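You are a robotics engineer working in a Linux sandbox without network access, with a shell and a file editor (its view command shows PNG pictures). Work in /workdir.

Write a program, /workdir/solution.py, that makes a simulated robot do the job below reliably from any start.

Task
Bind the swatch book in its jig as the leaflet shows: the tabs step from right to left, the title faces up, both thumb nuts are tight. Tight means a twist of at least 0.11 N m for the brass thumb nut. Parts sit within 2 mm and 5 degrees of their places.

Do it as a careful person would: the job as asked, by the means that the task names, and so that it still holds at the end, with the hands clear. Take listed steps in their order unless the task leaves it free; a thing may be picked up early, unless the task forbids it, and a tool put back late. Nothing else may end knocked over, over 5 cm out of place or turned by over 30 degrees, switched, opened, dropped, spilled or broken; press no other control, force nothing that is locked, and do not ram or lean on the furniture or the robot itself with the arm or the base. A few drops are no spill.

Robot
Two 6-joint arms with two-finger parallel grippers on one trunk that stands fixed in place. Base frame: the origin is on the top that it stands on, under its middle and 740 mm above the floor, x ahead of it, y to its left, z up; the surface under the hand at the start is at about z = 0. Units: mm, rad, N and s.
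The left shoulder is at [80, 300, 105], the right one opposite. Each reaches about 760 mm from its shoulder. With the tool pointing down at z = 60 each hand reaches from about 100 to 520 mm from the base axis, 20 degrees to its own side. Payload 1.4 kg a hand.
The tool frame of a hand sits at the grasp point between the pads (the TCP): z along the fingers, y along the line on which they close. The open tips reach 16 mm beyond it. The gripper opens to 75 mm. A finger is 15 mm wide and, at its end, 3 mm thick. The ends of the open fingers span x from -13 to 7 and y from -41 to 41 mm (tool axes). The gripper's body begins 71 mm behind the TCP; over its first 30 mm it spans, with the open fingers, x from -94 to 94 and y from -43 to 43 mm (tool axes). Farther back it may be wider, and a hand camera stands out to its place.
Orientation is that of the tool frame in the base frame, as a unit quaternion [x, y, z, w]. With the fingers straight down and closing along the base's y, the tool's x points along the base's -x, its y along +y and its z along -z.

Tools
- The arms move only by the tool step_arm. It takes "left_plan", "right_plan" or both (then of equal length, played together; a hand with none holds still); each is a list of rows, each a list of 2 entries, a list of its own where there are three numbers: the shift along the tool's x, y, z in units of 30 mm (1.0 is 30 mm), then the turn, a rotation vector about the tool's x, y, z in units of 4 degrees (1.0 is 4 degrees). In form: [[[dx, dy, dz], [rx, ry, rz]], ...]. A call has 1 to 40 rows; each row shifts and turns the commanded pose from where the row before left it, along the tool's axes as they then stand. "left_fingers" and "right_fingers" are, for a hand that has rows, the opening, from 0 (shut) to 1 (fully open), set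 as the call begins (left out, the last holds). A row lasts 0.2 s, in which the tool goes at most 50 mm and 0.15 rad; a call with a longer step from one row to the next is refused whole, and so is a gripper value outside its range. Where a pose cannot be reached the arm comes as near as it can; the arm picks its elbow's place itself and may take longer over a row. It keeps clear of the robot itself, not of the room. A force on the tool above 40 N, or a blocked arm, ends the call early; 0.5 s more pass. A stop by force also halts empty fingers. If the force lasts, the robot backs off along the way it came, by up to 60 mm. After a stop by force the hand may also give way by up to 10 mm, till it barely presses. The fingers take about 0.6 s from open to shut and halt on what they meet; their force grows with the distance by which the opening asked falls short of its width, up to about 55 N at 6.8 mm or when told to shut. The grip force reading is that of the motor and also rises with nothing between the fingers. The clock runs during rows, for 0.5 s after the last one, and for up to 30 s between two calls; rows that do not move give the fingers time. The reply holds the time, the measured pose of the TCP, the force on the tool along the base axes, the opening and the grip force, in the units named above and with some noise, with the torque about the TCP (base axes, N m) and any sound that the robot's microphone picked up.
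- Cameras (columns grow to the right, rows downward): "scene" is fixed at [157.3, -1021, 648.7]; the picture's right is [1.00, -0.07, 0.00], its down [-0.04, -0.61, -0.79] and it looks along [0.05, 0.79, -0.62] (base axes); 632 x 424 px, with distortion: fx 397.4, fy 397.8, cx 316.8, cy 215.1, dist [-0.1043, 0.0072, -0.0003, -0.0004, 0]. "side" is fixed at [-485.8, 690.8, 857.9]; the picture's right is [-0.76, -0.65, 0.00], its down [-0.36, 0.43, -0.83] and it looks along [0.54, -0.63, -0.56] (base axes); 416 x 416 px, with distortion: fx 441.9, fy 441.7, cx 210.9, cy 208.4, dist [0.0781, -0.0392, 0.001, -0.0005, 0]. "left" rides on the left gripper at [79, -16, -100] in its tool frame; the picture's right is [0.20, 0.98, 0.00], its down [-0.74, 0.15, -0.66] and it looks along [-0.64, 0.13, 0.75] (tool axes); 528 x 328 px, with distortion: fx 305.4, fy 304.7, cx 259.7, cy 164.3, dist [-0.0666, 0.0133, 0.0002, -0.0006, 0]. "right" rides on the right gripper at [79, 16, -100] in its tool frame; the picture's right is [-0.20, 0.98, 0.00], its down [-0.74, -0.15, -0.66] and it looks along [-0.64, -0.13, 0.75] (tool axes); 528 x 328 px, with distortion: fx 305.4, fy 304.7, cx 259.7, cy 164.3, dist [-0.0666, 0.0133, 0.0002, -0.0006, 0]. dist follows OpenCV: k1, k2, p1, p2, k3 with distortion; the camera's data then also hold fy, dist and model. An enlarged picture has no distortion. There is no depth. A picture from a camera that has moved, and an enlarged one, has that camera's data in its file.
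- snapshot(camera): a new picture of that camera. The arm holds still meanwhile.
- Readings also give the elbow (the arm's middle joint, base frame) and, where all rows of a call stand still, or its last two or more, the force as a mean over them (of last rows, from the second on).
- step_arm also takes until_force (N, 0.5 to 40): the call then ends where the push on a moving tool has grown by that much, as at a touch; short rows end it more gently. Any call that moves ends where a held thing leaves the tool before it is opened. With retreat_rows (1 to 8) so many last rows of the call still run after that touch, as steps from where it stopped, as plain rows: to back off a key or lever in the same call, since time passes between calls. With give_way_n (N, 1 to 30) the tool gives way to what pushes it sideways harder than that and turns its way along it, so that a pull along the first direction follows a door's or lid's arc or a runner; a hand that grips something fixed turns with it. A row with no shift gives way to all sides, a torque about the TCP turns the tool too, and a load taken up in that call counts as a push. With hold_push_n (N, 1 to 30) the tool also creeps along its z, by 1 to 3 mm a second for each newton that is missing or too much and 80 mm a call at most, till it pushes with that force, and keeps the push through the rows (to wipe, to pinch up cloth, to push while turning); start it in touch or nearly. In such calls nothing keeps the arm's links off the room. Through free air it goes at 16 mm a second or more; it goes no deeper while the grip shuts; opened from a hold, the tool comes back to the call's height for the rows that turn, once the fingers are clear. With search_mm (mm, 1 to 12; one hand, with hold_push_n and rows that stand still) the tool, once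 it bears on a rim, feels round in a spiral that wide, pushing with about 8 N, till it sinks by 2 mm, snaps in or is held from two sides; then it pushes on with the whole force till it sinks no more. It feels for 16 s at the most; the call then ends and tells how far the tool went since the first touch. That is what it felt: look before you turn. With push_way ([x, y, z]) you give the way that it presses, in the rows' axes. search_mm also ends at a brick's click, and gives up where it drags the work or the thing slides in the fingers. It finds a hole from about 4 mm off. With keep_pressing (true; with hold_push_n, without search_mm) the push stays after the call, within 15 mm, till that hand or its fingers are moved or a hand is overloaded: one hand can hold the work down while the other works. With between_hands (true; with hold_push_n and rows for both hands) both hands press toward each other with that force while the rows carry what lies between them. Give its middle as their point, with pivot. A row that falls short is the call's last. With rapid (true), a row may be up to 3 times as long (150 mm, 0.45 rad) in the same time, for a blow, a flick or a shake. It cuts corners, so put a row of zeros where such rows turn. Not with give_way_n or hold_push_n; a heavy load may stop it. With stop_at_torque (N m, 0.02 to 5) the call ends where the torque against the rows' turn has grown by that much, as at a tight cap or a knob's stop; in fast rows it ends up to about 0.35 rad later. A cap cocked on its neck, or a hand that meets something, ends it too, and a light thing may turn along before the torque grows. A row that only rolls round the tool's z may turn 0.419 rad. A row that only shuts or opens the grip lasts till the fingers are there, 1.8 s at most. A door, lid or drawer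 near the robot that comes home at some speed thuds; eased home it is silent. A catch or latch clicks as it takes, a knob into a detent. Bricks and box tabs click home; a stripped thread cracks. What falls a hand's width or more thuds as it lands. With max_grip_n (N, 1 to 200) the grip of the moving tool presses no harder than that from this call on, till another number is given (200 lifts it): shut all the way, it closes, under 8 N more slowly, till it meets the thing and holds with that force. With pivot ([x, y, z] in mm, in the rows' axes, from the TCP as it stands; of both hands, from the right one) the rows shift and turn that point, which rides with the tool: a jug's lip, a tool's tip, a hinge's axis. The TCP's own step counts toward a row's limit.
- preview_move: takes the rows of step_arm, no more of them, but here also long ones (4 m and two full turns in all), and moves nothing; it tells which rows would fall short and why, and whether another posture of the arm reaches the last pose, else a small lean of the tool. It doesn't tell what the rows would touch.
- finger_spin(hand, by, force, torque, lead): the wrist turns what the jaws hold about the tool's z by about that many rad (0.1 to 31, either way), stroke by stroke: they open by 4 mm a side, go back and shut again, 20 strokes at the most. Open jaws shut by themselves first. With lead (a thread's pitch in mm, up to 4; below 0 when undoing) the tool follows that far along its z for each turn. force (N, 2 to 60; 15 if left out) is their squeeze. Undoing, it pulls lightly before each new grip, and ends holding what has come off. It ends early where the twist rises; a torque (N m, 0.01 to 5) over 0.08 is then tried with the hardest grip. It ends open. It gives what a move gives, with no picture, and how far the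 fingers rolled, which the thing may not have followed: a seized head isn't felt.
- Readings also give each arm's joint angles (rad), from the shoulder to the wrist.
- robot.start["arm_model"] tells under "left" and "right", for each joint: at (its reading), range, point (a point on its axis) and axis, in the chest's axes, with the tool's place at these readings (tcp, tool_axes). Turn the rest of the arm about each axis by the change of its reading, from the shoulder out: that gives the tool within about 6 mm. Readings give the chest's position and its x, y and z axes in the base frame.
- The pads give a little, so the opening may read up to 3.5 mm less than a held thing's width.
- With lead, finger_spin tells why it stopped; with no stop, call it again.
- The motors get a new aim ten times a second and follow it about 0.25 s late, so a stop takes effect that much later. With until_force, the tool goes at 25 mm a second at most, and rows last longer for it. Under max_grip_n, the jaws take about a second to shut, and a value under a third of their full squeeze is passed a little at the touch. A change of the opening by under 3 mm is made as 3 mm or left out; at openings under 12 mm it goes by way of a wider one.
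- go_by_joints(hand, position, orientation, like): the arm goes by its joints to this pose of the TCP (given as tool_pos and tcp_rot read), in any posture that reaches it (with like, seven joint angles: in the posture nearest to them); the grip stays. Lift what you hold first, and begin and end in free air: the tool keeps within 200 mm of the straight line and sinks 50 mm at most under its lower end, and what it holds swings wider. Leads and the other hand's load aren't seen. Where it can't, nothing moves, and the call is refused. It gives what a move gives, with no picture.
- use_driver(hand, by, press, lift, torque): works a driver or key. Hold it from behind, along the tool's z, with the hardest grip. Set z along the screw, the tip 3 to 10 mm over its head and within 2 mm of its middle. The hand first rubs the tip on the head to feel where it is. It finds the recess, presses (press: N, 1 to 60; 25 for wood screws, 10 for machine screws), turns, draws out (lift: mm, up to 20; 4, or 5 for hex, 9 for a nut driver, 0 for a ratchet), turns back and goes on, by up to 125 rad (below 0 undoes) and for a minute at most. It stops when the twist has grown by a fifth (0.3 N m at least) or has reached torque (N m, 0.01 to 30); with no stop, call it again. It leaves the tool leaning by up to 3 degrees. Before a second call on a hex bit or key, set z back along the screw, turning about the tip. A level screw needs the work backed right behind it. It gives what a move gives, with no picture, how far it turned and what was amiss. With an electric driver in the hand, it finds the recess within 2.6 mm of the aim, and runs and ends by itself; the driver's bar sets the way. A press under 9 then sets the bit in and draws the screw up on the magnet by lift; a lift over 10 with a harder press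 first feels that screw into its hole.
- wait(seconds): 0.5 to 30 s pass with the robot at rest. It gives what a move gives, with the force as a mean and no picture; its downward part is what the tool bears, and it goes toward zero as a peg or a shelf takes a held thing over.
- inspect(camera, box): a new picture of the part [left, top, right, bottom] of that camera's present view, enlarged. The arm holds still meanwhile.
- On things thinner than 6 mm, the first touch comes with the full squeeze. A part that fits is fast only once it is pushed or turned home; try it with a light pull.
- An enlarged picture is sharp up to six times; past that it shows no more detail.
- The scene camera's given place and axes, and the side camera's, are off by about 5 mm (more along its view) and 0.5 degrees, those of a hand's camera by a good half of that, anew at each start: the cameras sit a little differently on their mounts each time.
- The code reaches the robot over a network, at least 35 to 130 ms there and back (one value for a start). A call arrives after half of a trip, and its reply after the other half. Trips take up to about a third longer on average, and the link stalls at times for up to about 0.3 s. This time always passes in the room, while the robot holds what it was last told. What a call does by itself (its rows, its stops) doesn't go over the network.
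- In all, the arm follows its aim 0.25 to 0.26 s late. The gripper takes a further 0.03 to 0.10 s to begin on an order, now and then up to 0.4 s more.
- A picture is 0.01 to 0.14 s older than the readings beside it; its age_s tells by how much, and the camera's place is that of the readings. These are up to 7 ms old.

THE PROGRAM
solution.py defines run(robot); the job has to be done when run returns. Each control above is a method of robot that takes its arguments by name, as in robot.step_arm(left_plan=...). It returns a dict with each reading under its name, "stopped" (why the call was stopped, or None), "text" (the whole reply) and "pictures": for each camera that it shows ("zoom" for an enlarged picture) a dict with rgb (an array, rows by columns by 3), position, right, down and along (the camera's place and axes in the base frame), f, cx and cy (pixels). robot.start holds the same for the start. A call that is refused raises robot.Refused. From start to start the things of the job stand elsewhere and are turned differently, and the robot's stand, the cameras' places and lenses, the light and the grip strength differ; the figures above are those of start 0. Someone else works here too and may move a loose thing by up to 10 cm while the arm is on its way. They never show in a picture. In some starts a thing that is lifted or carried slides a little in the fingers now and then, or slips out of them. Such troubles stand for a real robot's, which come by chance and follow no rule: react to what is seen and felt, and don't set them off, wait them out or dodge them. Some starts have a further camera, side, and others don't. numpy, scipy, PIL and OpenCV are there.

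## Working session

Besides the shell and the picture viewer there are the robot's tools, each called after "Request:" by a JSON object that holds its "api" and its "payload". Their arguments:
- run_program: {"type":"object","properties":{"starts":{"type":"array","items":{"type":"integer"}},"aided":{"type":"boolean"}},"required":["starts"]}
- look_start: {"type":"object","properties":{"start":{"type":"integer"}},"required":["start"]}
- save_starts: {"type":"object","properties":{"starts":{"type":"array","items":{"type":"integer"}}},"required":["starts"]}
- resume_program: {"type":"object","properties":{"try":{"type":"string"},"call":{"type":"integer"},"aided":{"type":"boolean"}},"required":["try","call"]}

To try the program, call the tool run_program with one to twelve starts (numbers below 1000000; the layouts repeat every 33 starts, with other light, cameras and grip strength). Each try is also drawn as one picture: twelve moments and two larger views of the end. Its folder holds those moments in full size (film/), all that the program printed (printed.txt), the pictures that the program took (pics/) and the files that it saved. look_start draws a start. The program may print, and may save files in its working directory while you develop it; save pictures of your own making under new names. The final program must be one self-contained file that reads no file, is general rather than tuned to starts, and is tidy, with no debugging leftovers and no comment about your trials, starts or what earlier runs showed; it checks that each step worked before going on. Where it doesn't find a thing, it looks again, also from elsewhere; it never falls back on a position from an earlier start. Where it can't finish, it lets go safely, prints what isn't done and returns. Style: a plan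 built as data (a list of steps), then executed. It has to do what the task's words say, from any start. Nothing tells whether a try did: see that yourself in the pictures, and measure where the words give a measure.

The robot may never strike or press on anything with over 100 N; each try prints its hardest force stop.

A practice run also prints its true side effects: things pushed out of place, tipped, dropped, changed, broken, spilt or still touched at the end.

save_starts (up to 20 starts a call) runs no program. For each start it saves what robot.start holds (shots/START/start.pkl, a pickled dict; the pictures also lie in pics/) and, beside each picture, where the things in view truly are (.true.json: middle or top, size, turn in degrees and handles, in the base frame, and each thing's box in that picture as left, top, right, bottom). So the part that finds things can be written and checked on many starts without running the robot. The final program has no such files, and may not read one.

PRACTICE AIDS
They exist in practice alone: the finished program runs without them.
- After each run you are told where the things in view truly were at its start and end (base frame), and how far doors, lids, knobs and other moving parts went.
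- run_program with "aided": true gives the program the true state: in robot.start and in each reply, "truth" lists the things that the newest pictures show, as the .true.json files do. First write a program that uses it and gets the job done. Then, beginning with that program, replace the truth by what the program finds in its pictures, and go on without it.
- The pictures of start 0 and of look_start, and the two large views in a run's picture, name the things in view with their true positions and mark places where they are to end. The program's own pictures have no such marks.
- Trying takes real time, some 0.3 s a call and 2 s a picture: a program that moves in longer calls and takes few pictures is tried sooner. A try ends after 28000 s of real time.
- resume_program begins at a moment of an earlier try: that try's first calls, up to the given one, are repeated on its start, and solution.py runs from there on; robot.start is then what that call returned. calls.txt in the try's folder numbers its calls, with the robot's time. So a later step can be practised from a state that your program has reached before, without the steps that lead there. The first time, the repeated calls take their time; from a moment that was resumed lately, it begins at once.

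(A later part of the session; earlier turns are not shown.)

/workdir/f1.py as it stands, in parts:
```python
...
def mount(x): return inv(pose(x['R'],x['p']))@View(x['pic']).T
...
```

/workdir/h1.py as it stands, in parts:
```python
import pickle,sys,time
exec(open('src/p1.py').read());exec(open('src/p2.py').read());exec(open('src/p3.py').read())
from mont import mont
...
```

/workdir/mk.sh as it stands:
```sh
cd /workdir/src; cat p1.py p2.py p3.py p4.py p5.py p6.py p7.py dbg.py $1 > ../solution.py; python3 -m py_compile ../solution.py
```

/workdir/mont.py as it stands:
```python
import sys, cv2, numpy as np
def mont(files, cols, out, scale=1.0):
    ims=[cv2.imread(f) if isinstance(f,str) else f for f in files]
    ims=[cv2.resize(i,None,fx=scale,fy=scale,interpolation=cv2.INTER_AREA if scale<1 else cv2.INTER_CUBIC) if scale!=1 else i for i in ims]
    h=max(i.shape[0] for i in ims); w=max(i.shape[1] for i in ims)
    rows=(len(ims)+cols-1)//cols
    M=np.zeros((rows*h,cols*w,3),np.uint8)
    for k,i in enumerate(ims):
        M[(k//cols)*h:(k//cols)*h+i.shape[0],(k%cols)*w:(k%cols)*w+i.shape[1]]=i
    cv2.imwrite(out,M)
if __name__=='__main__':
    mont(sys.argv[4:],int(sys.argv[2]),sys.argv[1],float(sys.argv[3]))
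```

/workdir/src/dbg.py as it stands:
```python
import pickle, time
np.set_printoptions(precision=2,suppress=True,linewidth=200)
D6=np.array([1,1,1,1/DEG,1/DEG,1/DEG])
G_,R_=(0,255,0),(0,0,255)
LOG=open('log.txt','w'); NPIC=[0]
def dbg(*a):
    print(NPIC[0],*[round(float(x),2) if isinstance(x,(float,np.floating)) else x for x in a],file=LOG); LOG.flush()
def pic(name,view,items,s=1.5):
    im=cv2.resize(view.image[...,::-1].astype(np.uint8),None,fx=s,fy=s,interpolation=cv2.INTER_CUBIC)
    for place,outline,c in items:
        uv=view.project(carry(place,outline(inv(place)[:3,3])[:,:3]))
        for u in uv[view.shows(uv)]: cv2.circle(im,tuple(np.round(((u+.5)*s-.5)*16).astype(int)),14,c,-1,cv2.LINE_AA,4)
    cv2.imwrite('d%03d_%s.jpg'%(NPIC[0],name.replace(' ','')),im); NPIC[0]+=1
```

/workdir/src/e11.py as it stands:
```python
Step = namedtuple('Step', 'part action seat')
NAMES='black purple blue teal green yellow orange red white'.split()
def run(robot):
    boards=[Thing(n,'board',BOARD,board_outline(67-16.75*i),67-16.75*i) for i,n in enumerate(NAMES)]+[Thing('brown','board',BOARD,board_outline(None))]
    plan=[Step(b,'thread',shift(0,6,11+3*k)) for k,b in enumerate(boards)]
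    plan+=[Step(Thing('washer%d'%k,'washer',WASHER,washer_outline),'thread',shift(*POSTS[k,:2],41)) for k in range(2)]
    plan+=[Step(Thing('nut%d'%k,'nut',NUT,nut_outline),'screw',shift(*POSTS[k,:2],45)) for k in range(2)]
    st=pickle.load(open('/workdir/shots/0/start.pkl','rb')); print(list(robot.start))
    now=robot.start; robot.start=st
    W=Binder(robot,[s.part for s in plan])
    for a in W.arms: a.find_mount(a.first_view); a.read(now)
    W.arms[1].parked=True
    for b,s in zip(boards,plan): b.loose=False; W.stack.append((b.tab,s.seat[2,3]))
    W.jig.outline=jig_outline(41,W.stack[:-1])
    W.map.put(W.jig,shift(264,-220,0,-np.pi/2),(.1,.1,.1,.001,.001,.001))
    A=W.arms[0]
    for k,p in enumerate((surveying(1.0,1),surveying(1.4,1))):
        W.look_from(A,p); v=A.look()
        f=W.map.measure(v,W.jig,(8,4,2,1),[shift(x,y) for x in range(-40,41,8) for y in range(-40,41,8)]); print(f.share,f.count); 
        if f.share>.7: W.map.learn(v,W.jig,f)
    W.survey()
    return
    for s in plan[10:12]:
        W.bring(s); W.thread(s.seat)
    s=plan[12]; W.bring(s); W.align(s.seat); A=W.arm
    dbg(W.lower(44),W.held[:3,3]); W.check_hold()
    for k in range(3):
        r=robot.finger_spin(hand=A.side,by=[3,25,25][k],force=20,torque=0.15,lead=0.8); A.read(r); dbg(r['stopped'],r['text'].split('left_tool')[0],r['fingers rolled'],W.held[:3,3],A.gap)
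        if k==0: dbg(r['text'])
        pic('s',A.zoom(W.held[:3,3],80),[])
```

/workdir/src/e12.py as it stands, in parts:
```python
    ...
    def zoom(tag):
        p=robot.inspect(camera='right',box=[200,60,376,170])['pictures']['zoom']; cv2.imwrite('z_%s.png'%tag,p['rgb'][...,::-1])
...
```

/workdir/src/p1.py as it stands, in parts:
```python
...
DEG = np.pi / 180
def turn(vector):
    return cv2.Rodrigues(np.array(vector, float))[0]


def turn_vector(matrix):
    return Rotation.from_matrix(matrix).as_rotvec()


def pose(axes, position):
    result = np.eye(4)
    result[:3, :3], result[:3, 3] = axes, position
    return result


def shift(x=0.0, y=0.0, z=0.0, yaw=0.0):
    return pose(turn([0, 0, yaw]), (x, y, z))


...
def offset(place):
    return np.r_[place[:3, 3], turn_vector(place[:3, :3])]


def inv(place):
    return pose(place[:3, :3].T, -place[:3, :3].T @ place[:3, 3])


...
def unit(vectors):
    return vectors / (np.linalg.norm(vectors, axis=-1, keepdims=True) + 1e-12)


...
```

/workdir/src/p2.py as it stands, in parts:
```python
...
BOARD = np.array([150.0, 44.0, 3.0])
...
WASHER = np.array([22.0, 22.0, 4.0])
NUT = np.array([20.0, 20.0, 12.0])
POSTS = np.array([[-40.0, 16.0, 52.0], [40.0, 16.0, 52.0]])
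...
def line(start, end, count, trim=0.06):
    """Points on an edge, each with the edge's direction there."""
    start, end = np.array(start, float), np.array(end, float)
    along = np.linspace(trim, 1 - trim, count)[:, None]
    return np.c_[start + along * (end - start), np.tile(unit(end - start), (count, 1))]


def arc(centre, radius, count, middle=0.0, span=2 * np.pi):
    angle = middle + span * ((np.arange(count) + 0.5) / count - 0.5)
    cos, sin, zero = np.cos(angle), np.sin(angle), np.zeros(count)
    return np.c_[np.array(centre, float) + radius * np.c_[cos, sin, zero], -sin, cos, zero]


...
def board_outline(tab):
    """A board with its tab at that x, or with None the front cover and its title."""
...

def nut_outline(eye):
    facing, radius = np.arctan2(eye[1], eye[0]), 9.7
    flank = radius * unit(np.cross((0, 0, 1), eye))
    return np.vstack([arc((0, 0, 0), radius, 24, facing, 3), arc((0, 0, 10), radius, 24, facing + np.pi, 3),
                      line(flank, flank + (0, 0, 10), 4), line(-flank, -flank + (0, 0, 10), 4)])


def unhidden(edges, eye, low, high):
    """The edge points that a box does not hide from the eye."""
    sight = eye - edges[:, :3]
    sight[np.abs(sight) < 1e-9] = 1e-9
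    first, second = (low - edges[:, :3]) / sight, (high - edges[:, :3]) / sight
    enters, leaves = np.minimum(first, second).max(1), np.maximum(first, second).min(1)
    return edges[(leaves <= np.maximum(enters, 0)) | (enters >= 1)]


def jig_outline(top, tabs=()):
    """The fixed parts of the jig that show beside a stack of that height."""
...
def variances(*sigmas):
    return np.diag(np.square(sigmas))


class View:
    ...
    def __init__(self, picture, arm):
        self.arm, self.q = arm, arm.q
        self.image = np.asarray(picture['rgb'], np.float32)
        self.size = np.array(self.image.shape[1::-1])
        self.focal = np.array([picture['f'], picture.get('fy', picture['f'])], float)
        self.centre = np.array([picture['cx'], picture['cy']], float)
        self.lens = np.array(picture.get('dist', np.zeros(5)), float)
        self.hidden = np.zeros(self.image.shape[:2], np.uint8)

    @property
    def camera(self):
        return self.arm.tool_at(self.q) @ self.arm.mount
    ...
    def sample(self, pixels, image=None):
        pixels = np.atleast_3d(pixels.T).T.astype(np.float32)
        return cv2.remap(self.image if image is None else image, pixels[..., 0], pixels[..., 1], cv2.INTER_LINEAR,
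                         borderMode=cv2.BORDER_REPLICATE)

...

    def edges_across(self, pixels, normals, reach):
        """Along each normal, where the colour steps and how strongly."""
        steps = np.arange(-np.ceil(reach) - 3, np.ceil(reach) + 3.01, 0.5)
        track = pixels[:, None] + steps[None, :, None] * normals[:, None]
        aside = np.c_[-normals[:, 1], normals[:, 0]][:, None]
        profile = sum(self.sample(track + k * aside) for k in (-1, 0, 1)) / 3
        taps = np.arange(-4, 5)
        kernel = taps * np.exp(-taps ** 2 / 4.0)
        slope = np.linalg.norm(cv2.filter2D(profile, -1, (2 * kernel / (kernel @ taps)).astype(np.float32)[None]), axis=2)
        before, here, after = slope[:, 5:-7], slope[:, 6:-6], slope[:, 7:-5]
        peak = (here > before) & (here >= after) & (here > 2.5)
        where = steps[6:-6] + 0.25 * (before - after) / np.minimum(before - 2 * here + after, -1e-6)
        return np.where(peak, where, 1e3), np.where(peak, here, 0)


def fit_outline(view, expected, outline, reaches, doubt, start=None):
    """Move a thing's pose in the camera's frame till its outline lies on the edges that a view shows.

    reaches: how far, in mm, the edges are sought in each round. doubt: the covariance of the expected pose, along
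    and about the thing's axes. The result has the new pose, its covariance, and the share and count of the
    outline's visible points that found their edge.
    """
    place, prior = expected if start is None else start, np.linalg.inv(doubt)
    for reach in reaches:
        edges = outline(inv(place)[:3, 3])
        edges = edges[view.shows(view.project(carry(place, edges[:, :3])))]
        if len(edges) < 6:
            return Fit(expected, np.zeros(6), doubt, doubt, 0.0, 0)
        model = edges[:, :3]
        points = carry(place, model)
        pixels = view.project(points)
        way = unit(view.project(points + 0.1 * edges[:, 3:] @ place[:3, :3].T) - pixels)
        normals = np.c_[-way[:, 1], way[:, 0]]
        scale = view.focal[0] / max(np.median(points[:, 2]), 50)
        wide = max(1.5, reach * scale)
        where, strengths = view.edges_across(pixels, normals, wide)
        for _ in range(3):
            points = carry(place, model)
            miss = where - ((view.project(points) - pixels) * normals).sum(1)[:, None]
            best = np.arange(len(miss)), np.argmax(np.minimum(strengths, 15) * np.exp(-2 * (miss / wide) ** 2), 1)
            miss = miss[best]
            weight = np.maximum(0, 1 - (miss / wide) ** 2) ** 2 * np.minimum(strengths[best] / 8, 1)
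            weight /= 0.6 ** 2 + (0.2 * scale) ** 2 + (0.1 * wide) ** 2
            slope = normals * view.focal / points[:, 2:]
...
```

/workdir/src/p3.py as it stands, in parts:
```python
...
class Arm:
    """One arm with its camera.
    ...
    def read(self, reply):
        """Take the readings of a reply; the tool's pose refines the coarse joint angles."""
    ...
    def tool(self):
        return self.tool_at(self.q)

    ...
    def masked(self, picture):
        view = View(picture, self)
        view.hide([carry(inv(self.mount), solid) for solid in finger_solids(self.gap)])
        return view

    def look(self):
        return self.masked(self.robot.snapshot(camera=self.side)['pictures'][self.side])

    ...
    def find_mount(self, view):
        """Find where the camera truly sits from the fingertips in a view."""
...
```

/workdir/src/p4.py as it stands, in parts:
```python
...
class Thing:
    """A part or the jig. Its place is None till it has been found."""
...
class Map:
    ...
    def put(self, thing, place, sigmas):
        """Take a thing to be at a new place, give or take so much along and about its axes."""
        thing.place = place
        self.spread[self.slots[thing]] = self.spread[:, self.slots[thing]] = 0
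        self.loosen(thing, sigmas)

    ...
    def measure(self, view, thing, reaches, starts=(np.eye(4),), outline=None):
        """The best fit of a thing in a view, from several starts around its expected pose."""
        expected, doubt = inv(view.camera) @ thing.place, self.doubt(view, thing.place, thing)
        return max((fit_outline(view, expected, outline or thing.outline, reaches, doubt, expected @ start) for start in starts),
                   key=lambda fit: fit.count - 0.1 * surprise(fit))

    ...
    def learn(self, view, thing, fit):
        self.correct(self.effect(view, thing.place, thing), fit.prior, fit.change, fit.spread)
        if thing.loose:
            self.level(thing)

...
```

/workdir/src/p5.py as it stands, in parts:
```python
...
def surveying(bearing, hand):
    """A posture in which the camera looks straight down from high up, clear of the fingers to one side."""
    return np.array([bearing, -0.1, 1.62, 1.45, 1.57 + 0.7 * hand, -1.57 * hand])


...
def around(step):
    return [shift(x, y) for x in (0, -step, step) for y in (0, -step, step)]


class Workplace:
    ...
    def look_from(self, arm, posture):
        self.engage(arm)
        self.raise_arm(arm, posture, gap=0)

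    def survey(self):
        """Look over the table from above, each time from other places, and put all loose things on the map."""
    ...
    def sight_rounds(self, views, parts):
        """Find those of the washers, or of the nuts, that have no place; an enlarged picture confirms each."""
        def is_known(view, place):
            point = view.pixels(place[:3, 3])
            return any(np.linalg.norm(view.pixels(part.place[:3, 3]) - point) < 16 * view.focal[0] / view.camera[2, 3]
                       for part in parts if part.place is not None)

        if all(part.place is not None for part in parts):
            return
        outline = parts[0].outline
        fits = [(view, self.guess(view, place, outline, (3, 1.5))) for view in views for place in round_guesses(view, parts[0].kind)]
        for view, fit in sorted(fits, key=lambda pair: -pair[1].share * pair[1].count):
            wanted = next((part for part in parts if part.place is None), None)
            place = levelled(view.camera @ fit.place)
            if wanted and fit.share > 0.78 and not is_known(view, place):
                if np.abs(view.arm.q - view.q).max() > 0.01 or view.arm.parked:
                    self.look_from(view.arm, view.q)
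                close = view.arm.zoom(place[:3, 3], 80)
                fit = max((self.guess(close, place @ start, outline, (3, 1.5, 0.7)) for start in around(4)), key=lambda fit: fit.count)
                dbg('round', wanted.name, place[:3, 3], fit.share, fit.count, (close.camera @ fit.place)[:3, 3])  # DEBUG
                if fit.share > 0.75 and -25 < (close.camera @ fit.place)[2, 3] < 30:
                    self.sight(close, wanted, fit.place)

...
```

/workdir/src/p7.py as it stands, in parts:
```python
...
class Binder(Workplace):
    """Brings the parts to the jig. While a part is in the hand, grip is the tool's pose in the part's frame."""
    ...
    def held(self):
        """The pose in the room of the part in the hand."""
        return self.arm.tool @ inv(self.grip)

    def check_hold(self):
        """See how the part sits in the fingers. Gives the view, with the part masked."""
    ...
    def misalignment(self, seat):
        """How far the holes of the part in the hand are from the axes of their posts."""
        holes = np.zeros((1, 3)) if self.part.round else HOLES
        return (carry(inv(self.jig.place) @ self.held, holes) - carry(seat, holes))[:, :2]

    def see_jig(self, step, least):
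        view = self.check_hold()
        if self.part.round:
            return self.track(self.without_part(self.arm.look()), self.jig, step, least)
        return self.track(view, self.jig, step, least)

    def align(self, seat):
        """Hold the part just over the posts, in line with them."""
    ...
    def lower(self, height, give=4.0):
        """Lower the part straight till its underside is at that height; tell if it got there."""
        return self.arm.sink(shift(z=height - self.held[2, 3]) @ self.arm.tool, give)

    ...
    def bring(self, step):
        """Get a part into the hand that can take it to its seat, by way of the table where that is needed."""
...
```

View /workdir/m.png

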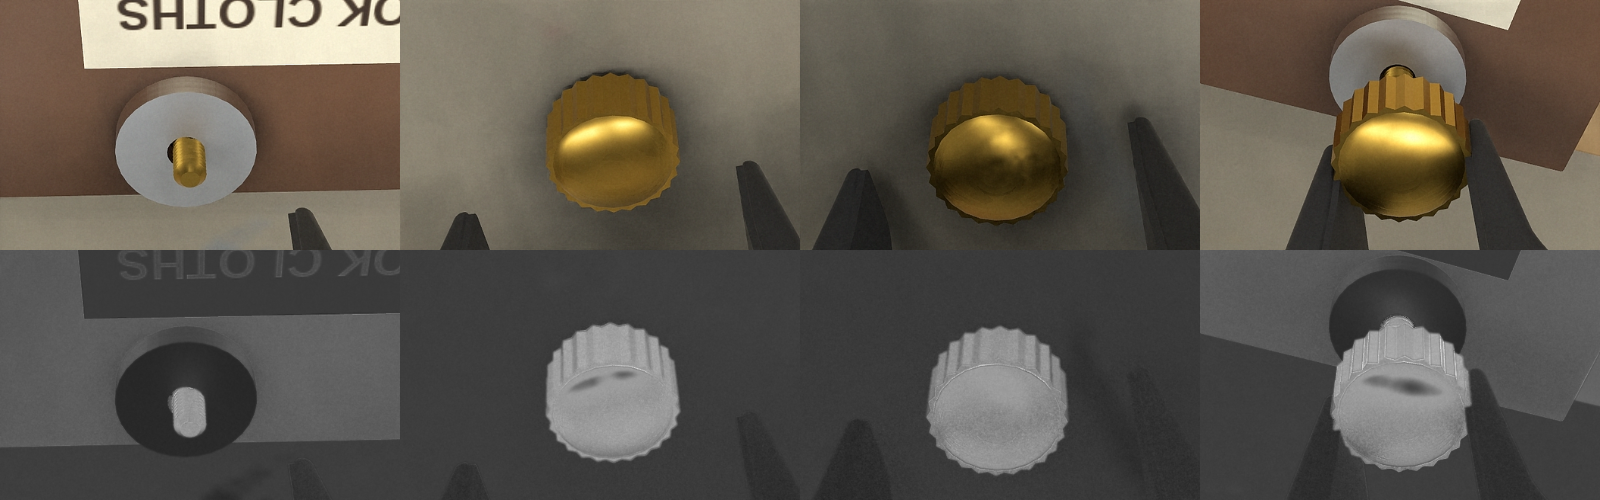

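```bash
cd /workdir; python3 - <<'E'
p=open('src/p2.py').read()
p=p.replace("""        self.hidden = np.zeros(self.image.shape[:2], np.uint8)

""","""        self.hidden = np.zeros(self.image.shape[:2], np.uint8)
        self.yellowness = np.dstack([30 * np.log((self.image[..., 0] + 25) / (self.image[..., 2] + 25))] * 3)

""")
p=p.replace("def edges_across(self, pixels, normals, reach):","def edges_across(self, image, pixels, normals, reach):").replace("sum(self.sample(track + k * aside) for k","sum(self.sample(track + k * aside, image) for k")
p=p.replace("view.edges_across(pixels, normals, wide)","view.edges_across(image, pixels, normals, wide)")
p=p.replace("""    place, prior = expected if start is None else start, np.linalg.inv(doubt)
""","""    place, prior = expected if start is None else start, np.linalg.inv(doubt)
    image = view.yellowness if outline is nut_outline else view.image
""")
old=p[p.index("def nut_outline"):p.index("def unhidden")]
p=p.replace(old,'''NR=[9.65,9.95,10.0]
def nut_outline(eye):
    """The nut's silhouette, through the middle of its knurl."""
    facing = np.arctan2(eye[1], eye[0])
    flank = NR[1] * unit(np.cross((0, 0, 1), eye))
    return np.vstack([arc((0, 0, 0), NR[0], 36, facing, 2.8), arc((0, 0, NR[2]), NR[0], 36, facing + np.pi, 2.8),
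                      line(flank, flank + (0, 0, NR[2]), 6, 0.15), line(-flank, -flank + (0, 0, NR[2]), 6, 0.15)])


''')
open('src/p2.py','w').write(p)
E
cat > h7.py <<'E'
import json,pickle,sys
for f in ('p1','p2','p3','p4'): exec(open('/workdir/src/%s.py'%f).read())
np.set_printoptions(precision=2,suppress=True,linewidth=200)
class R: start=pickle.load(open('/workdir/shots/0/start.pkl','rb'))
A=Arm(R,'right'); given=A.mount.copy(); print(A.find_mount(A.first_view))
def load(f,gap):
    d=json.load(open(f+'.json')); d['rgb']=cv2.imread(f+'.png')[...,::-1]; A.gap=gap; v=A.masked(d)
    ax=Rotation.from_matrix(np.c_[d['right'],d['down'],d['along']]).as_matrix()
    return v,pose(ax,d['position'])@inv(given)
P='runs/017_start0/pics/'
def silhouette(v):
    s=v.yellowness[...,0]; m=(s>0.5*(np.percentile(s,97)+np.median(s))).astype(np.uint8)
    c=max(cv2.findContours(m,cv2.RETR_EXTERNAL,cv2.CHAIN_APPROX_NONE)[0],key=len)[:,0].astype(float); return c
if __name__=='__main__':
  for n,gap,zz in ((505,38,55),(507,38,20),(514,18.4,3),(523,38,45),(525,38,8),(527,38,5),(534,18,0),(539,18,0),(551,18,0)):
    v,T=load(P+'%d_zoom'%n,gap)
    best=None
    for x in range(-8,13,4):
      for dz in (-8,-4,0,4):
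        g=pose(np.diag([1.,-1,-1]),(x,0,16+zz+dz))
        if n<520 and n!=514: g=pose(turn([0,-8*DEG,0]),(0,0,0))@g
        if n==514: g=g@pose(turn([0,-8*DEG,0]),(0,0,0))
        f=fit_outline(v,inv(A.mount)@g,nut_outline,(4,2,1),variances(20,20,20,.02,.02,.02))
        if best is None or f.count>best.count: best=f
    t=A.mount@best.place
    print(n,'%.2f'%best.share,best.count,'in tool',t[:3,3],'tilt',turn_vector(t[:3,:3]@np.diag([1.,-1,-1]))/DEG,'room',(T@t)[:3,3],'tool z',T[2,3].round(1),'sd',np.sqrt(np.diag(best.spread))[:3])
E
python3 h7.py
```

```text
True
505 0.85 71 in tool [ 6.26 -3.08 73.58] tilt [ 1.56 -9.05 -0.38] room [ 509.95 -353.4     0.81] tool z 74.7 sd [0.15 0.07 0.71]
507 0.61 51 in tool [ 3.37  1.04 35.16] tilt [ 1.22 -7.54 -0.02] room [ 513.14 -353.82   -3.07] tool z 32.2 sd [0.17 0.08 0.44]
514 0.98 45 in tool [-1.09 -0.79 21.09] tilt [-0.22  9.22  0.01] room [ 513.52 -353.86   19.21] tool z 40.1 sd [0.56 0.16 0.52]
523 0.94 79 in tool [ 3.6   0.39 62.24] tilt [-0.88  0.06  0.2 ] room [140.47 -77.2    0.16] tool z 62.3 sd [0.21 0.09 0.44]
525 0.94 79 in tool [ 4.67  1.94 24.26] tilt [-0.65  1.75  0.13] room [141.63 -77.02   0.52] tool z 24.6 sd [0.23 0.08 0.3 ]
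527 0.93 78 in tool [ 3.34  0.12 22.31] tilt [-0.95  1.62  0.16] room [141.53 -76.89   0.83] tool z 23.0 sd [0.23 0.09 0.3 ]
534 0.88 44 in tool [ 4.21 -0.41 18.8 ] tilt [0.29 0.9  0.01] room [ 278.04 -186.41   63.9 ] tool z 82.4 sd [0.3  0.11 0.41]
539 0.94 47 in tool [ 4.13 -0.43 18.89] tilt [0.19 0.54 0.  ] room [ 279.   -180.24   55.24] tool z 74.2 sd [0.29 0.11 0.4 ]
551 0.93 41 in tool [18.76  2.83 -6.48] tilt [-0.09 -0.69 -0.01] room [ 287.47 -170.34   62.5 ] tool z 56.5 sd [0.29 0.14 0.39]
```

```bash
cd /workdir; cat > h8.py <<'E'
from h7 import *
import matplotlib; matplotlib.use('Agg')
E
python3 -c "import matplotlib" 2>&1 | tail -1
cat > h8.py <<'E'
from h7 import *
for n,gap,g in ((525,38,(4.7,1.9,24.3)),(527,38,(3.3,0.1,22.3)),(507,38,(3.4,1,35.2))):
    v,T=load(P+'%d_zoom'%n,gap)
    g=pose(turn([0,-8*DEG*(n==507),0])@np.diag([1.,-1,-1]),g)
    f=fit_outline(v,inv(A.mount)@g,nut_outline,(2,1.5,1.5),variances(20,20,20,.02,.02,.02))
    s=v.yellowness[...,0]; up=cv2.resize(s,None,fx=4,fy=4,interpolation=cv2.INTER_CUBIC)
    # half level in linear colour terms
    m=(up>0.5*(np.percentile(s,97)+np.median(s))).astype(np.uint8)
    c=(max(cv2.findContours(m,cv2.RETR_EXTERNAL,cv2.CHAIN_APPROX_NONE)[0],key=len)[:,0]+.5)/4-.5
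    rays=np.c_[(c-v.centre)/v.focal,np.ones(len(c))]@f.place[:3,:3]; eye=inv(f.place)[:3,3]; fac=np.arctan2(eye[1],eye[0])
    print(n,f.share,(A.mount@f.place)[:3,3])
    for z,mid in ((0,fac),(10,fac+np.pi)):
        p=eye+rays*((z-eye[2])/rays[:,2:]); a=(np.arctan2(p[:,1],p[:,0])-mid+np.pi)%(2*np.pi)-np.pi; r=np.hypot(p[:,0],p[:,1])
        k=np.abs(a)<1.4; o=np.argsort(a[k]); aa=np.arange(-80,80,2.5)*DEG; rr=np.interp(aa,a[k][o],r[k][o])
        print(z,' '.join('%.1f'%x for x in rr),'| mean %.2f max %.2f min %.2f'%(rr.mean(),np.percentile(r[k],98),np.percentile(r[k],2)))
E
python3 h8.py
```

```text
ModuleNotFoundError: No module named 'matplotlib'
True
525 0.9285714285714286 [ 4.63  1.93 24.29]
0 10.0 9.8 9.6 9.6 9.8 9.9 8.9 9.5 9.0 9.1 9.3 9.6 9.8 9.7 9.5 9.3 9.2 9.4 9.7 9.8 9.5 9.4 9.2 9.4 9.6 9.7 9.5 9.4 9.3 9.4 9.5 9.7 9.6 9.4 9.2 9.3 9.5 9.7 9.6 9.4 9.2 9.3 9.5 9.7 9.7 9.4 9.2 9.2 9.5 9.7 9.8 9.6 9.3 9.1 9.1 9.1 9.9 9.8 9.7 9.6 9.5 9.7 9.9 10.0 | mean 9.50 max 9.99 min 8.76
10 10.0 9.8 9.6 9.4 9.5 9.7 9.9 9.8 9.5 9.3 9.4 9.6 9.8 9.7 9.5 9.3 9.3 9.4 9.6 9.7 9.5 9.2 9.2 9.4 9.6 9.7 9.5 9.4 9.2 9.3 9.5 9.8 9.6 9.4 9.2 9.3 9.5 9.7 9.7 9.5 9.3 9.3 9.4 9.6 9.8 9.5 9.3 9.3 9.5 9.7 9.8 9.6 9.5 9.3 9.5 9.7 9.9 9.7 9.5 9.4 9.5 9.7 10.0 9.8 | mean 9.54 max 9.91 min 9.22
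527 0.9166666666666666 [ 3.34  0.12 22.3 ]
0 10.0 9.9 9.7 9.6 9.6 9.7 9.9 8.8 9.0 9.2 9.1 9.4 9.6 9.8 9.7 9.5 9.2 9.2 9.4 9.7 9.7 9.5 9.3 9.3 9.4 9.6 9.7 9.5 9.3 9.2 9.4 9.6 9.7 9.6 9.3 9.3 9.4 9.6 9.7 9.5 9.3 9.2 9.3 9.6 9.8 9.6 9.3 9.1 9.3 9.6 9.7 9.8 9.5 9.3 9.0 9.1 8.8 9.9 9.8 9.6 9.6 9.6 9.7 9.9 | mean 9.48 max 9.96 min 8.65
10 9.9 9.9 9.7 9.5 9.4 9.6 9.7 9.8 9.6 9.4 9.3 9.4 9.6 9.8 9.5 9.4 9.2 9.4 9.6 9.8 9.7 9.5 9.3 9.3 9.5 9.7 9.7 9.5 9.3 9.3 9.4 9.6 9.7 9.6 9.4 9.2 9.4 9.6 9.8 9.6 9.4 9.3 9.4 9.5 9.8 9.7 9.5 9.3 9.4 9.6 9.8 9.7 9.6 9.4 9.4 9.5 9.8 9.8 9.6 9.4 9.4 9.6 9.8 9.9 | mean 9.55 max 9.91 min 9.23
507 0.5595238095238095 [ 3.47  1.11 35.  ]
0 10.0 10.0 10.0 10.0 10.1 9.8 9.7 9.8 9.9 10.1 9.9 9.6 9.2 9.4 9.7 9.9 9.6 9.4 9.2 9.3 9.5 9.6 9.4 9.2 9.1 9.1 9.3 9.4 9.2 9.1 9.0 9.0 9.1 9.3 9.3 9.2 9.1 9.0 9.1 9.3 9.4 9.3 9.3 9.2 9.3 9.3 9.5 9.6 9.4 9.3 9.5 9.7 9.8 9.9 9.7 9.4 9.4 9.9 10.3 10.2 10.0 9.9 10.1 10.4 | mean 9.54 max 10.30 min 8.99
10 10.0 9.9 9.7 9.7 9.9 10.2 10.0 9.8 9.7 9.9 10.1 9.9 9.7 9.5 9.7 9.9 9.8 9.5 9.4 9.4 9.5 9.6 9.5 9.2 9.2 9.2 9.3 9.4 9.3 9.1 8.9 9.0 9.2 9.3 9.2 9.1 8.9 8.9 9.1 9.3 9.3 9.2 9.1 9.0 9.2 9.5 9.5 9.5 9.4 9.4 9.5 9.7 9.9 9.7 9.6 9.6 10.0 10.1 10.0 9.8 9.8 10.1 10.3 10.1 | mean 9.55 max 10.17 min 8.94
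```

```bash
cd /workdir; sed -i 's/^NR=.*/NR=[9.65,9.95,9.6]/' src/p2.py; sed -i 's/if n<520 and n!=514: g=pose(turn(\[0,-8\*DEG,0\]),(0,0,0))@g/if n<520 and n!=514: g=pose(turn([0,8*DEG,0]),(0,0,0))@g/; s/(4,2,1),var/(4,2,1.2),var/' h7.py; python3 h7.py
```

```text
True
505 0.99 83 in tool [ 6.11 -3.4  76.74] tilt [-0.43  8.99 -0.15] room [ 510.41 -353.66   -2.32] tool z 74.7 sd [0.28 0.09 0.42]
507 0.96 81 in tool [ 5.19  1.26 33.94] tilt [-0.41 10.11  0.08] room [ 511.24 -353.32   -2.07] tool z 32.2 sd [0.32 0.09 0.33]
514 1.00 44 in tool [-0.27 -0.58 19.64] tilt [-0.16  8.91 -0.01] room [ 512.61 -353.55   20.59] tool z 40.1 sd [0.6  0.17 0.57]
523 0.96 81 in tool [ 4.03  0.49 61.15] tilt [-0.93  0.17  0.18] room [140.25 -77.55   1.26] tool z 62.3 sd [0.21 0.09 0.44]
525 0.95 80 in tool [ 5.17  2.03 23.2 ] tilt [-0.57  1.31  0.05] room [141.4  -77.44   1.59] tool z 24.6 sd [0.23 0.08 0.31]
527 0.95 80 in tool [ 3.88  0.23 21.23] tilt [-0.85  1.22  0.15] room [141.27 -77.32   1.94] tool z 23.0 sd [0.24 0.09 0.31]
534 0.88 44 in tool [ 4.86 -0.26 17.59] tilt [0.28 0.7  0.  ] room [ 277.46 -186.54   65.14] tool z 82.4 sd [0.31 0.11 0.42]
539 0.90 44 in tool [ 4.76 -0.29 17.7 ] tilt [0.35 0.09 0.  ] room [ 278.37 -180.43   56.42] tool z 74.2 sd [0.3  0.11 0.42]
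551 1.00 40 in tool [ 4.87 -0.48  8.84] tilt [ 0.01  0.01 -0.  ] room [ 281.53 -183.8    47.59] tool z 56.5 sd [0.4  0.14 0.5 ]
```

```bash
cd /workdir; python3 - <<'E'
p=open('src/p2.py').read()
p=p.replace("NR=[9.65,9.95,9.6]\n","").replace("NR[1] *","9.95 *").replace("NR[0]","9.65").replace("NR[2]","9.6")
open('src/p2.py','w').write(p)
for f in ('p5','p7'):
    p=open('src/%s.py'%f).read()
    p=p.replace("outline, (3, 1.5, 0.7)) for start in around(4))","outline, (3, 1.5, 1)) for start in around(4))")
    open('src/%s.py'%f,'w').write(p)
E
cat >> src/dbg.py <<'E'
class Counted:
    def __init__(s,robot,n=0): s._r=robot; s.n=n; s.start=robot.start; s.Refused=robot.Refused
    def __getattr__(s,k):
        f=getattr(s._r,k)
        def call(**a):
            s.n+=1; return f(**a)
        return call
AF='errors sag friction way command mount parked q reading gap reply'.split()
def checkpoint(W,tag):
    st=dict(arms=[{k:getattr(a,k) for k in AF} for a in W.arms],things=[(t.place,t.loose) for t in W.things],spread=W.map.spread,
            w={k:getattr(W,k) for k in 'stack bare extent surveys grip'.split()},arm=W.arms.index(W.arm) if W.arm else None,part=W.things.index(W.part) if W.part else None,n=W.robot.n,tag=tag)
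    for a in st['arms']: a['reply']={k:v for k,v in a['reply'].items() if k!='pictures'}
    pickle.dump(st,open('ck_%d.pkl'%W.robot.n,'wb')); dbg('CK',tag,'call',W.robot.n,'t',max(a.reply['time_s'] for a in W.arms))
def restore(robot,plan,folder,n):
    st=pickle.load(open('/workdir/runs/%s/ck_%d.pkl'%(folder,n),'rb'))
    robot=Counted(robot,n); robot.start=pickle.load(open('/workdir/runs/%s/start.pkl'%folder,'rb')); pickle.dump(robot.start,open('start.pkl','wb'))
    W=Binder(robot,[s.part for s in plan])
    for a,d in zip(W.arms,st['arms']): a.__dict__.update(d)
    for t,(p,l) in zip(W.things,st['things']): t.place,t.loose=p,l
    W.map.spread=st['spread']; W.__dict__.update(st['w']); W.map.last_seen_from={a:a.q for a in W.arms}
    W.arm=None if st['arm'] is None else W.arms[st['arm']]; W.part=None if st['part'] is None else W.things[st['part']]
    if W.stack: W.jig.outline=jig_outline(W.stack[-1][1]+3,[e for e in W.stack if e[0] is not None])
    return W
E
cat > src/e13.py <<'E'
Step = namedtuple('Step', 'part action seat')
NAMES='black purple blue teal green yellow orange red white'.split()
def run(robot):
    boards=[Thing(n,'board',BOARD,board_outline(67-16.75*i),67-16.75*i) for i,n in enumerate(NAMES)]+[Thing('brown','board',BOARD,board_outline(None))]
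    plan=[Step(b,'thread',shift(0,6,11+3*k)) for k,b in enumerate(boards)]
    plan+=[Step(Thing('washer%d'%k,'washer',WASHER,washer_outline),'thread',shift(*POSTS[k,:2],41)) for k in range(2)]
    plan+=[Step(Thing('nut%d'%k,'nut',NUT,nut_outline),'screw',shift(*POSTS[k,:2],45)) for k in range(2)]
    st=pickle.load(open('/workdir/shots/0/start.pkl','rb')); pickle.dump(st,open('start.pkl','wb'))
    now=robot.start; robot=Counted(robot,437); robot.start=st
    W=Binder(robot,[s.part for s in plan])
    for a in W.arms: a.find_mount(a.first_view); a.read(now)
    W.arms[1].parked=True
    for b,s in zip(boards,plan): b.loose=False; W.stack.append((b.tab,s.seat[2,3]))
    for s in plan[10:12]: s.part.loose=False
    W.jig.outline=jig_outline(41,W.stack[:-1])
    W.map.put(W.jig,shift(264,-220,0,-np.pi/2),(.1,.1,.1,.001,.001,.001))
    A=W.arms[0]
    for k,p in enumerate((surveying(1.0,1),surveying(1.4,1))):
        W.look_from(A,p); v=A.look()
        f=W.map.measure(v,W.jig,(8,4,2,1),[shift(x,y) for x in range(-40,41,8) for y in range(-40,41,8)]); print(f.share,f.count); 
        if f.share>.7: W.map.learn(v,W.jig,f)
    for s in plan[10:12]: W.map.put(s.part,W.jig.place@s.seat,(1,1,1,.01,.01,.01))
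    W.survey()
    s=plan[12]; W.bring(s); checkpoint(W,'nut held'); W.align(s.seat); A=W.arm
    checkpoint(W,'aligned')
    dbg(W.lower(44),W.held[:3,3]); W.check_hold(); W.see_jig(2,.6); dbg(W.misalignment(s.seat),W.held[:3,3])
    checkpoint(W,'on post')
E
sh mk.sh e13.py; sed -n 425,445p runs/017_start0/calls.txt | tr '\n' ';'
```

```text
425 772.1 s step_arm;426 773.5 s step_arm;427 775.3 s step_arm;428 776.9 s step_arm;429 780.1 s step_arm;430 780.2 s inspect;431 780.3 s snapshot;432 781.8 s step_arm;433 784.4 s step_arm;434 784.5 s inspect;435 784.6 s snapshot;436 787.3 s step_arm;437 789.9 s step_arm;438 792.5 s step_arm;439 795.1 s step_arm;440 795.2 s inspect;441 795.3 s snapshot;442 798.0 s step_arm;443 798.1 s inspect;444 798.2 s snapshot;445 799.3 s step_arm;
```

```bash
cd /workdir; sed -n 445,456p runs/017_start0/calls.txt | tr '\n' ';'; N=$(awk '$2<=805.7' runs/017_start0/calls.txt | tail -1 | cut -d' ' -f1); echo; echo $N; sed -i "s/Counted(robot,437)/Counted(robot,$N)/" src/e13.py; sh mk.sh e13.py
```

```text
445 799.3 s step_arm;446 800.1 s step_arm;447 801.3 s step_arm;448 801.4 s inspect;449 802.2 s step_arm;450 803.9 s step_arm;451 805.5 s step_arm;452 805.5 s inspect;453 809.5 s step_arm;454 809.5 s inspect;455 813.0 s step_arm;456 813.1 s inspect;
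452
```

Request:
{"api": "resume_program", "payload": {"try": "017_start0", "call": 452}}

```text
start 0: the program crashed; ended at 906 s after 59 calls; force stops 0; side effects: none; picture: runs/019_start0/film.png
truly, at the start (base frame, mm): black swatch board middle [169.0, -523.0, 14.0], turned -177.0 degrees; purple swatch board middle [241.0, 141.0, 14.0], turned 169.0 degrees; blue swatch board middle [349.0, -447.0, 14.0], turned 2.0 degrees; teal swatch board middle [415.0, 94.0, 14.0], turned -10.0 degrees; green swatch board middle [169.0, -437.0, 14.0], turned -179.0 degrees; yellow swatch board middle [257.0, 226.0, 14.0], turned 171.0 degrees; orange swatch board middle [350.0, -533.0, 14.0], turned -1.0 degrees; red swatch board middle [221.0, 45.0, 14.0], turned -13.0 degrees; white swatch board middle [171.0, -621.0, 14.0], turned 0.0 degrees; brown front cover middle [433.0, 184.0, 14.0], turned -13.0 degrees; silver washer middle [350.0, 25.0, 14.0], turned -101.0 degrees; silver washer middle [301.0, -613.0, 14.0], turned -89.0 degrees; brass thumb nut middle [517.0, -100.0, 6.0], turned -174.0 degrees; brass thumb nut middle [510.0, -355.0, 6.0], turned -109.0 degrees; back cover middle [264.0, -220.0, 30.0], turned -90.0 degrees; slatted rest middle [328.0, 118.0, 6.0], turned -101.0 degrees
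truly, at the end (base frame, mm): 
0.9744680851063829 229
0.9344262295081968 171
Traceback (most recent call last):
  File "solution.py", line 1197, in run
    s=plan[12]; W.bring(s); checkpoint(W,'nut held'); W.align(s.seat); A=W.arm
                ~~~~~~~^^^
  File "solution.py", line 1134, in bring
    self.set_down(route.spot)
    ~~~~~~~~~~~~~^^^^^^^^^^^^
  File "solution.py", line 1047, in set_down
    arm.travel(shift(z=18) @ target)
    ~~~~~~~~~~^^^^^^^^^^^^^^^^^^^^^^
  File "solution.py", line 502, in travel
    self.go([self.overhead(self.tool, height), self.overhead(target, height), self.overhead(target, 0)], **options)
    ~~~~~~~^^^^^^^^^^^^^^^^^^^^^^^^^^^^^^^^^^^^^^^^^^^^^^^^^^^^^^^^^^^^^^^^^^^^^^^^^^^^^^^^^^^^^^^^^^^^^^^^^^^^^^^^
  File "solution.py", line 487, in go
    self.play(commands, **options)
    ~~~~~~~~~^^^^^^^^^^^^^^^^^^^^^
  File "solution.py", line 468, in play
    raise Trouble(f"the {self.side} arm was stopped: {self.reply['stopped']}")
<run_path>.Trouble: the right arm was stopped: stopped in row 5 (right hand): the held thing left the tool; the commanded pose is now the measured one
```

```bash
cd /workdir; cat runs/019_start0/log.txt | cut -c1-250; tail -2 runs/019_start0/calls.txt
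```

```text
0 round nut0 [ 526.36 -354.8   -24.2 ] 0.99 83 [ 514.95 -355.83   -2.73]
0 round nut1 [ 687.73 -210.97  -12.7 ] 0.85 71 [ 691.39 -206.36  -19.79]
0 round nut1 [532.93 -89.07 -20.28] 1.0 84 [525.56 -95.17  -7.24]
0 route nut0 [ 519.47 -353.95   -0.01    0.      0.     -4.68] right [0.  0.  0.9 0.  8.  0. ] [114. -48.   0.] t 886.3
0   track nut0 [-2.76 -3.41  3.72  0.37  0.28 -1.46] 0.96 81 s5 sd [4.12 5.24 5.05] [0.25 0.08 0.36] True
1   track nut0 [ 0.29  1.49  1.03 -0.07  0.26 -1.67] 0.99 83 s3 sd [1.13 1.13 1.13] [0.26 0.07 0.25] True
2   track nut0 [-0.05  0.18 -0.14  0.12  0.27 -0.61] 0.99 83 s1 sd [0.65 0.69 0.71] [0.23 0.06 0.24] True
3      sink 2.72 [ 0.52 -0.73  1.55] 0 [8.6, -1.6, 2.0]
3      sink 0.0 [0.78 1.53 1.06] 1.06 [5.7, -1.0, -0.1]
3      sink 0.0 [-0.63 -0.6  -1.22] 0 [6.7, -1.5, 0.3]
3   down [ 0.23 -0.67 -2.33] [6.7, -1.5, 0.3] [ 520.45 -356.82    0.  ]
3   gap 18.4
3   hold [-0.56  0.18 -0.42 -0.1  -1.25 -0.  ] 1.00 43 18.4
4 TEXT right ['stopped in row 5 (right hand): the held thing left the tool; the commanded pose is now the measured one'] [-0.09  1.03  0.45  1.47  1.57  0.04] [ 1.34  0.01  2.21  0.83  1.52 -0.02]
510 903.4 s inspect
511 905.5 s step_arm
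```

```bash
cd /workdir; ls runs/019_start0/film; python3 mont.py m.png 3 0.66 runs/019_start0/d00{1,2,3}_*.jpg
```

```text
00_612s.png
01_651s.png
02_651s.png
03_689s.png
04_726s.png
05_767s.png
06_767s.png
07_813s.png
08_856s.png
09_902s.png
10_902s.png
11_906s.png
```

View /workdir/m.png

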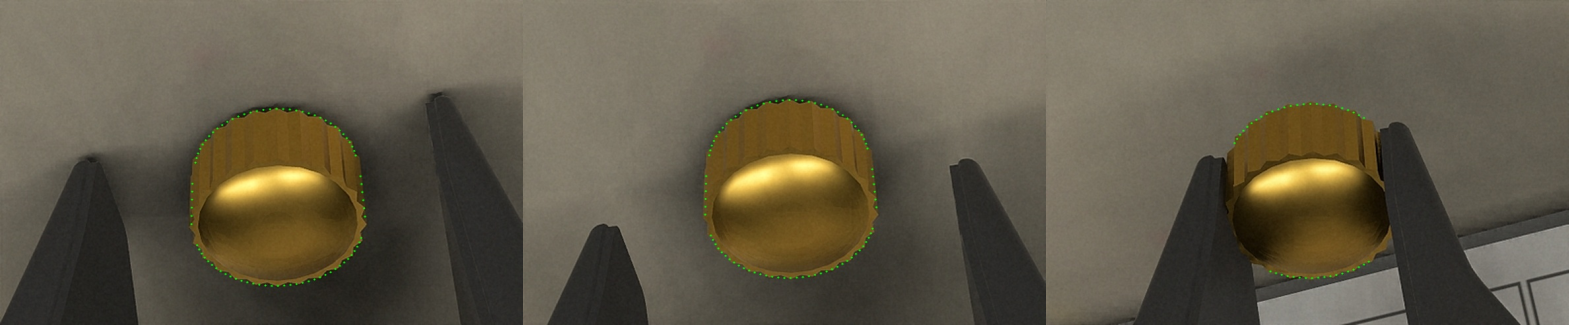

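View /workdir/runs/019_start0/film.png

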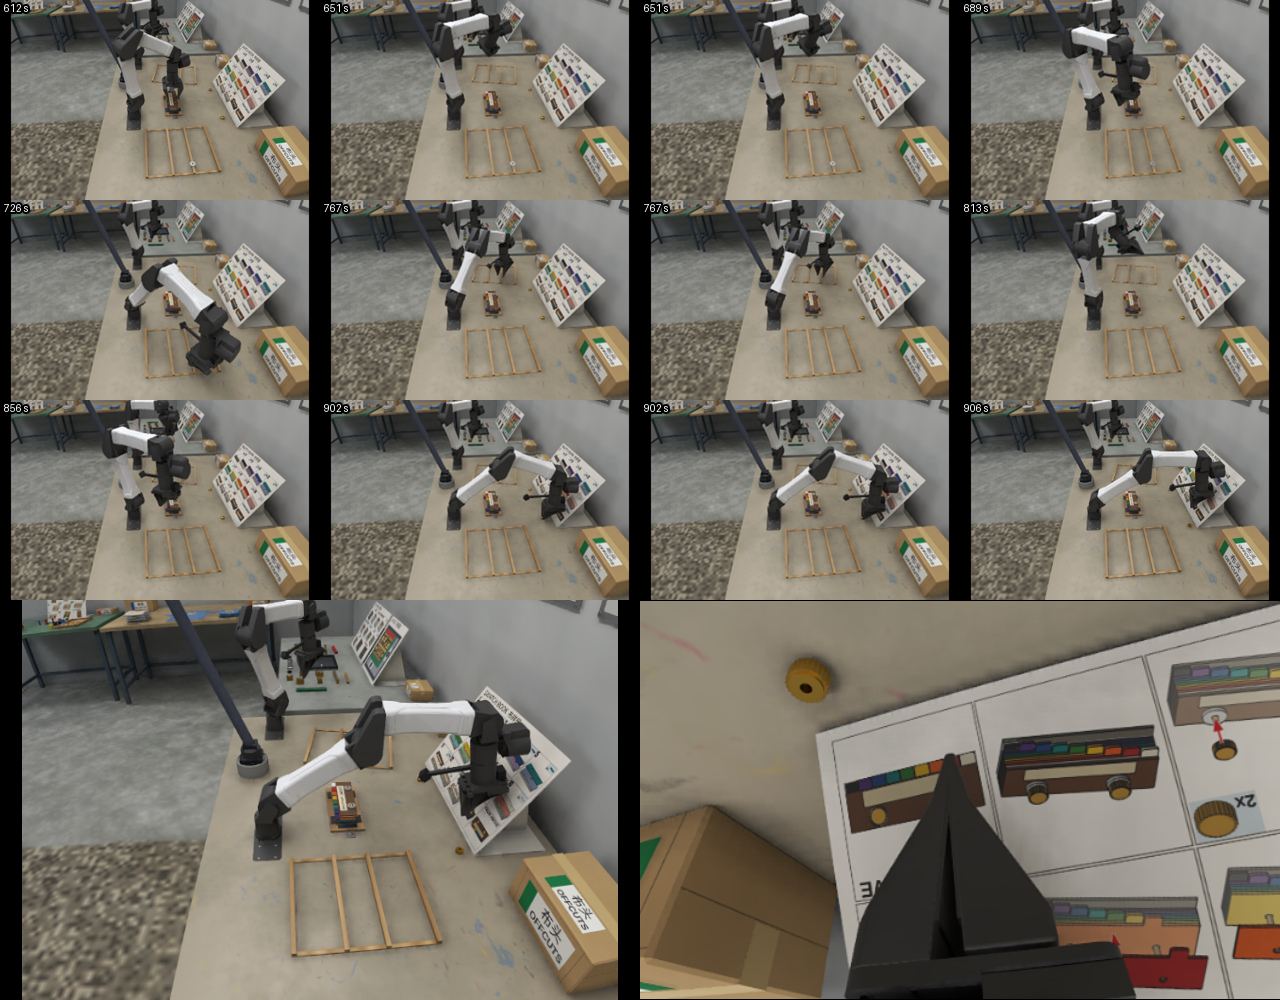

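```bash
cd /workdir; cat > src/e14.py <<'E'
def run(robot):
    st=pickle.load(open('/workdir/shots/0/start.pkl','rb'))
    now=robot.start; robot=Counted(robot,510); robot.start=st
    A=Arm(robot,'right'); A.find_mount(A.first_view); A.read(now)
    g=pose(turn([0,8*DEG,0])@np.diag([1.,-1,-1]),(0,0,19))
    def see(tag):
        v=A.zoom((A.tool@g)[:3,3],62)
        f=max((fit_outline(v,inv(A.mount)@shift(x,0,z)@g,nut_outline,(3,1.5,1),variances(5,5,5,.1,.1,.1)) for x in (-3,0,3) for z in (-3,0,3)),key=lambda f:f.count)
        dbg(tag,A.reply['time_s'],offset(inv(g)@A.mount@f.place)*D6,f.share,A.gap,A.reply['right_grasp_force'],A.tool[:3,3]); pic('h',v,[(f.place,nut_outline,G_)])
    see('a')
    for k in range(3):
        A.read(robot.wait(seconds=2)); see('wait')
    for k in range(8):
        r=robot.step_arm(right_plan=[[[0.1,0,-0.25],[0,0,0]]]); A.read(r); see('up %s'%r['stopped'])
        if r['stopped']: break
E
sh mk.sh e14.py
```

```text
(no output)
```

Request:
{"api": "resume_program", "payload": {"try": "019_start0", "call": 510}}

```text
start 0: the program ran to its end; ended at 920 s after 23 calls; force stops 0; side effects: swatch nut1 is still touched; picture: runs/020_start0/film.png
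truly, at the start (base frame, mm): black swatch board middle [169.0, -523.0, 14.0], turned -177.0 degrees; purple swatch board middle [241.0, 141.0, 14.0], turned 169.0 degrees; blue swatch board middle [349.0, -447.0, 14.0], turned 2.0 degrees; teal swatch board middle [415.0, 94.0, 14.0], turned -10.0 degrees; green swatch board middle [169.0, -437.0, 14.0], turned -179.0 degrees; yellow swatch board middle [257.0, 226.0, 14.0], turned 171.0 degrees; orange swatch board middle [350.0, -533.0, 14.0], turned -1.0 degrees; red swatch board middle [221.0, 45.0, 14.0], turned -13.0 degrees; white swatch board middle [171.0, -621.0, 14.0], turned 0.0 degrees; brown front cover middle [433.0, 184.0, 14.0], turned -13.0 degrees; silver washer middle [350.0, 25.0, 14.0], turned -101.0 degrees; silver washer middle [301.0, -613.0, 14.0], turned -89.0 degrees; brass thumb nut middle [517.0, -100.0, 6.0], turned -174.0 degrees; brass thumb nut middle [510.0, -355.0, 6.0], turned -109.0 degrees; back cover middle [264.0, -220.0, 30.0], turned -90.0 degrees; slatted rest middle [328.0, 118.0, 6.0], turned -101.0 degrees
truly, at the end (base frame, mm): black swatch board middle [264.0, -219.0, 12.0], turned -90.0 degrees; purple swatch board middle [264.0, -219.0, 15.0], turned -91.0 degrees; blue swatch board middle [264.0, -220.0, 18.0], turned -90.0 degrees; teal swatch board middle [263.0, -220.0, 21.0], turned -90.0 degrees; green swatch board middle [264.0, -219.0, 24.0], turned -90.0 degrees; yellow swatch board middle [263.0, -219.0, 27.0], turned -90.0 degrees; orange swatch board middle [263.0, -220.0, 30.0], turned -90.0 degrees; red swatch board middle [263.0, -220.0, 33.0], turned -90.0 degrees; white swatch board middle [264.0, -219.0, 36.0], turned -90.0 degrees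; brown front cover middle [270.0, -220.0, 39.0], turned -90.0 degrees; silver washer middle [280.0, -261.0, 42.0], turned -136.0 degrees; silver washer middle [279.0, -180.0, 42.0], turned -8.0 degrees; brass thumb nut middle [517.0, -100.0, 6.0], turned -174.0 degrees; brass thumb nut middle [485.0, -352.0, 69.0], turned -110.0 degrees; leaflet middle [654.0, -220.0, 133.0], turned -90.0 degrees; back cover middle [264.0, -220.0, 30.0], turned -90.0 degrees
```

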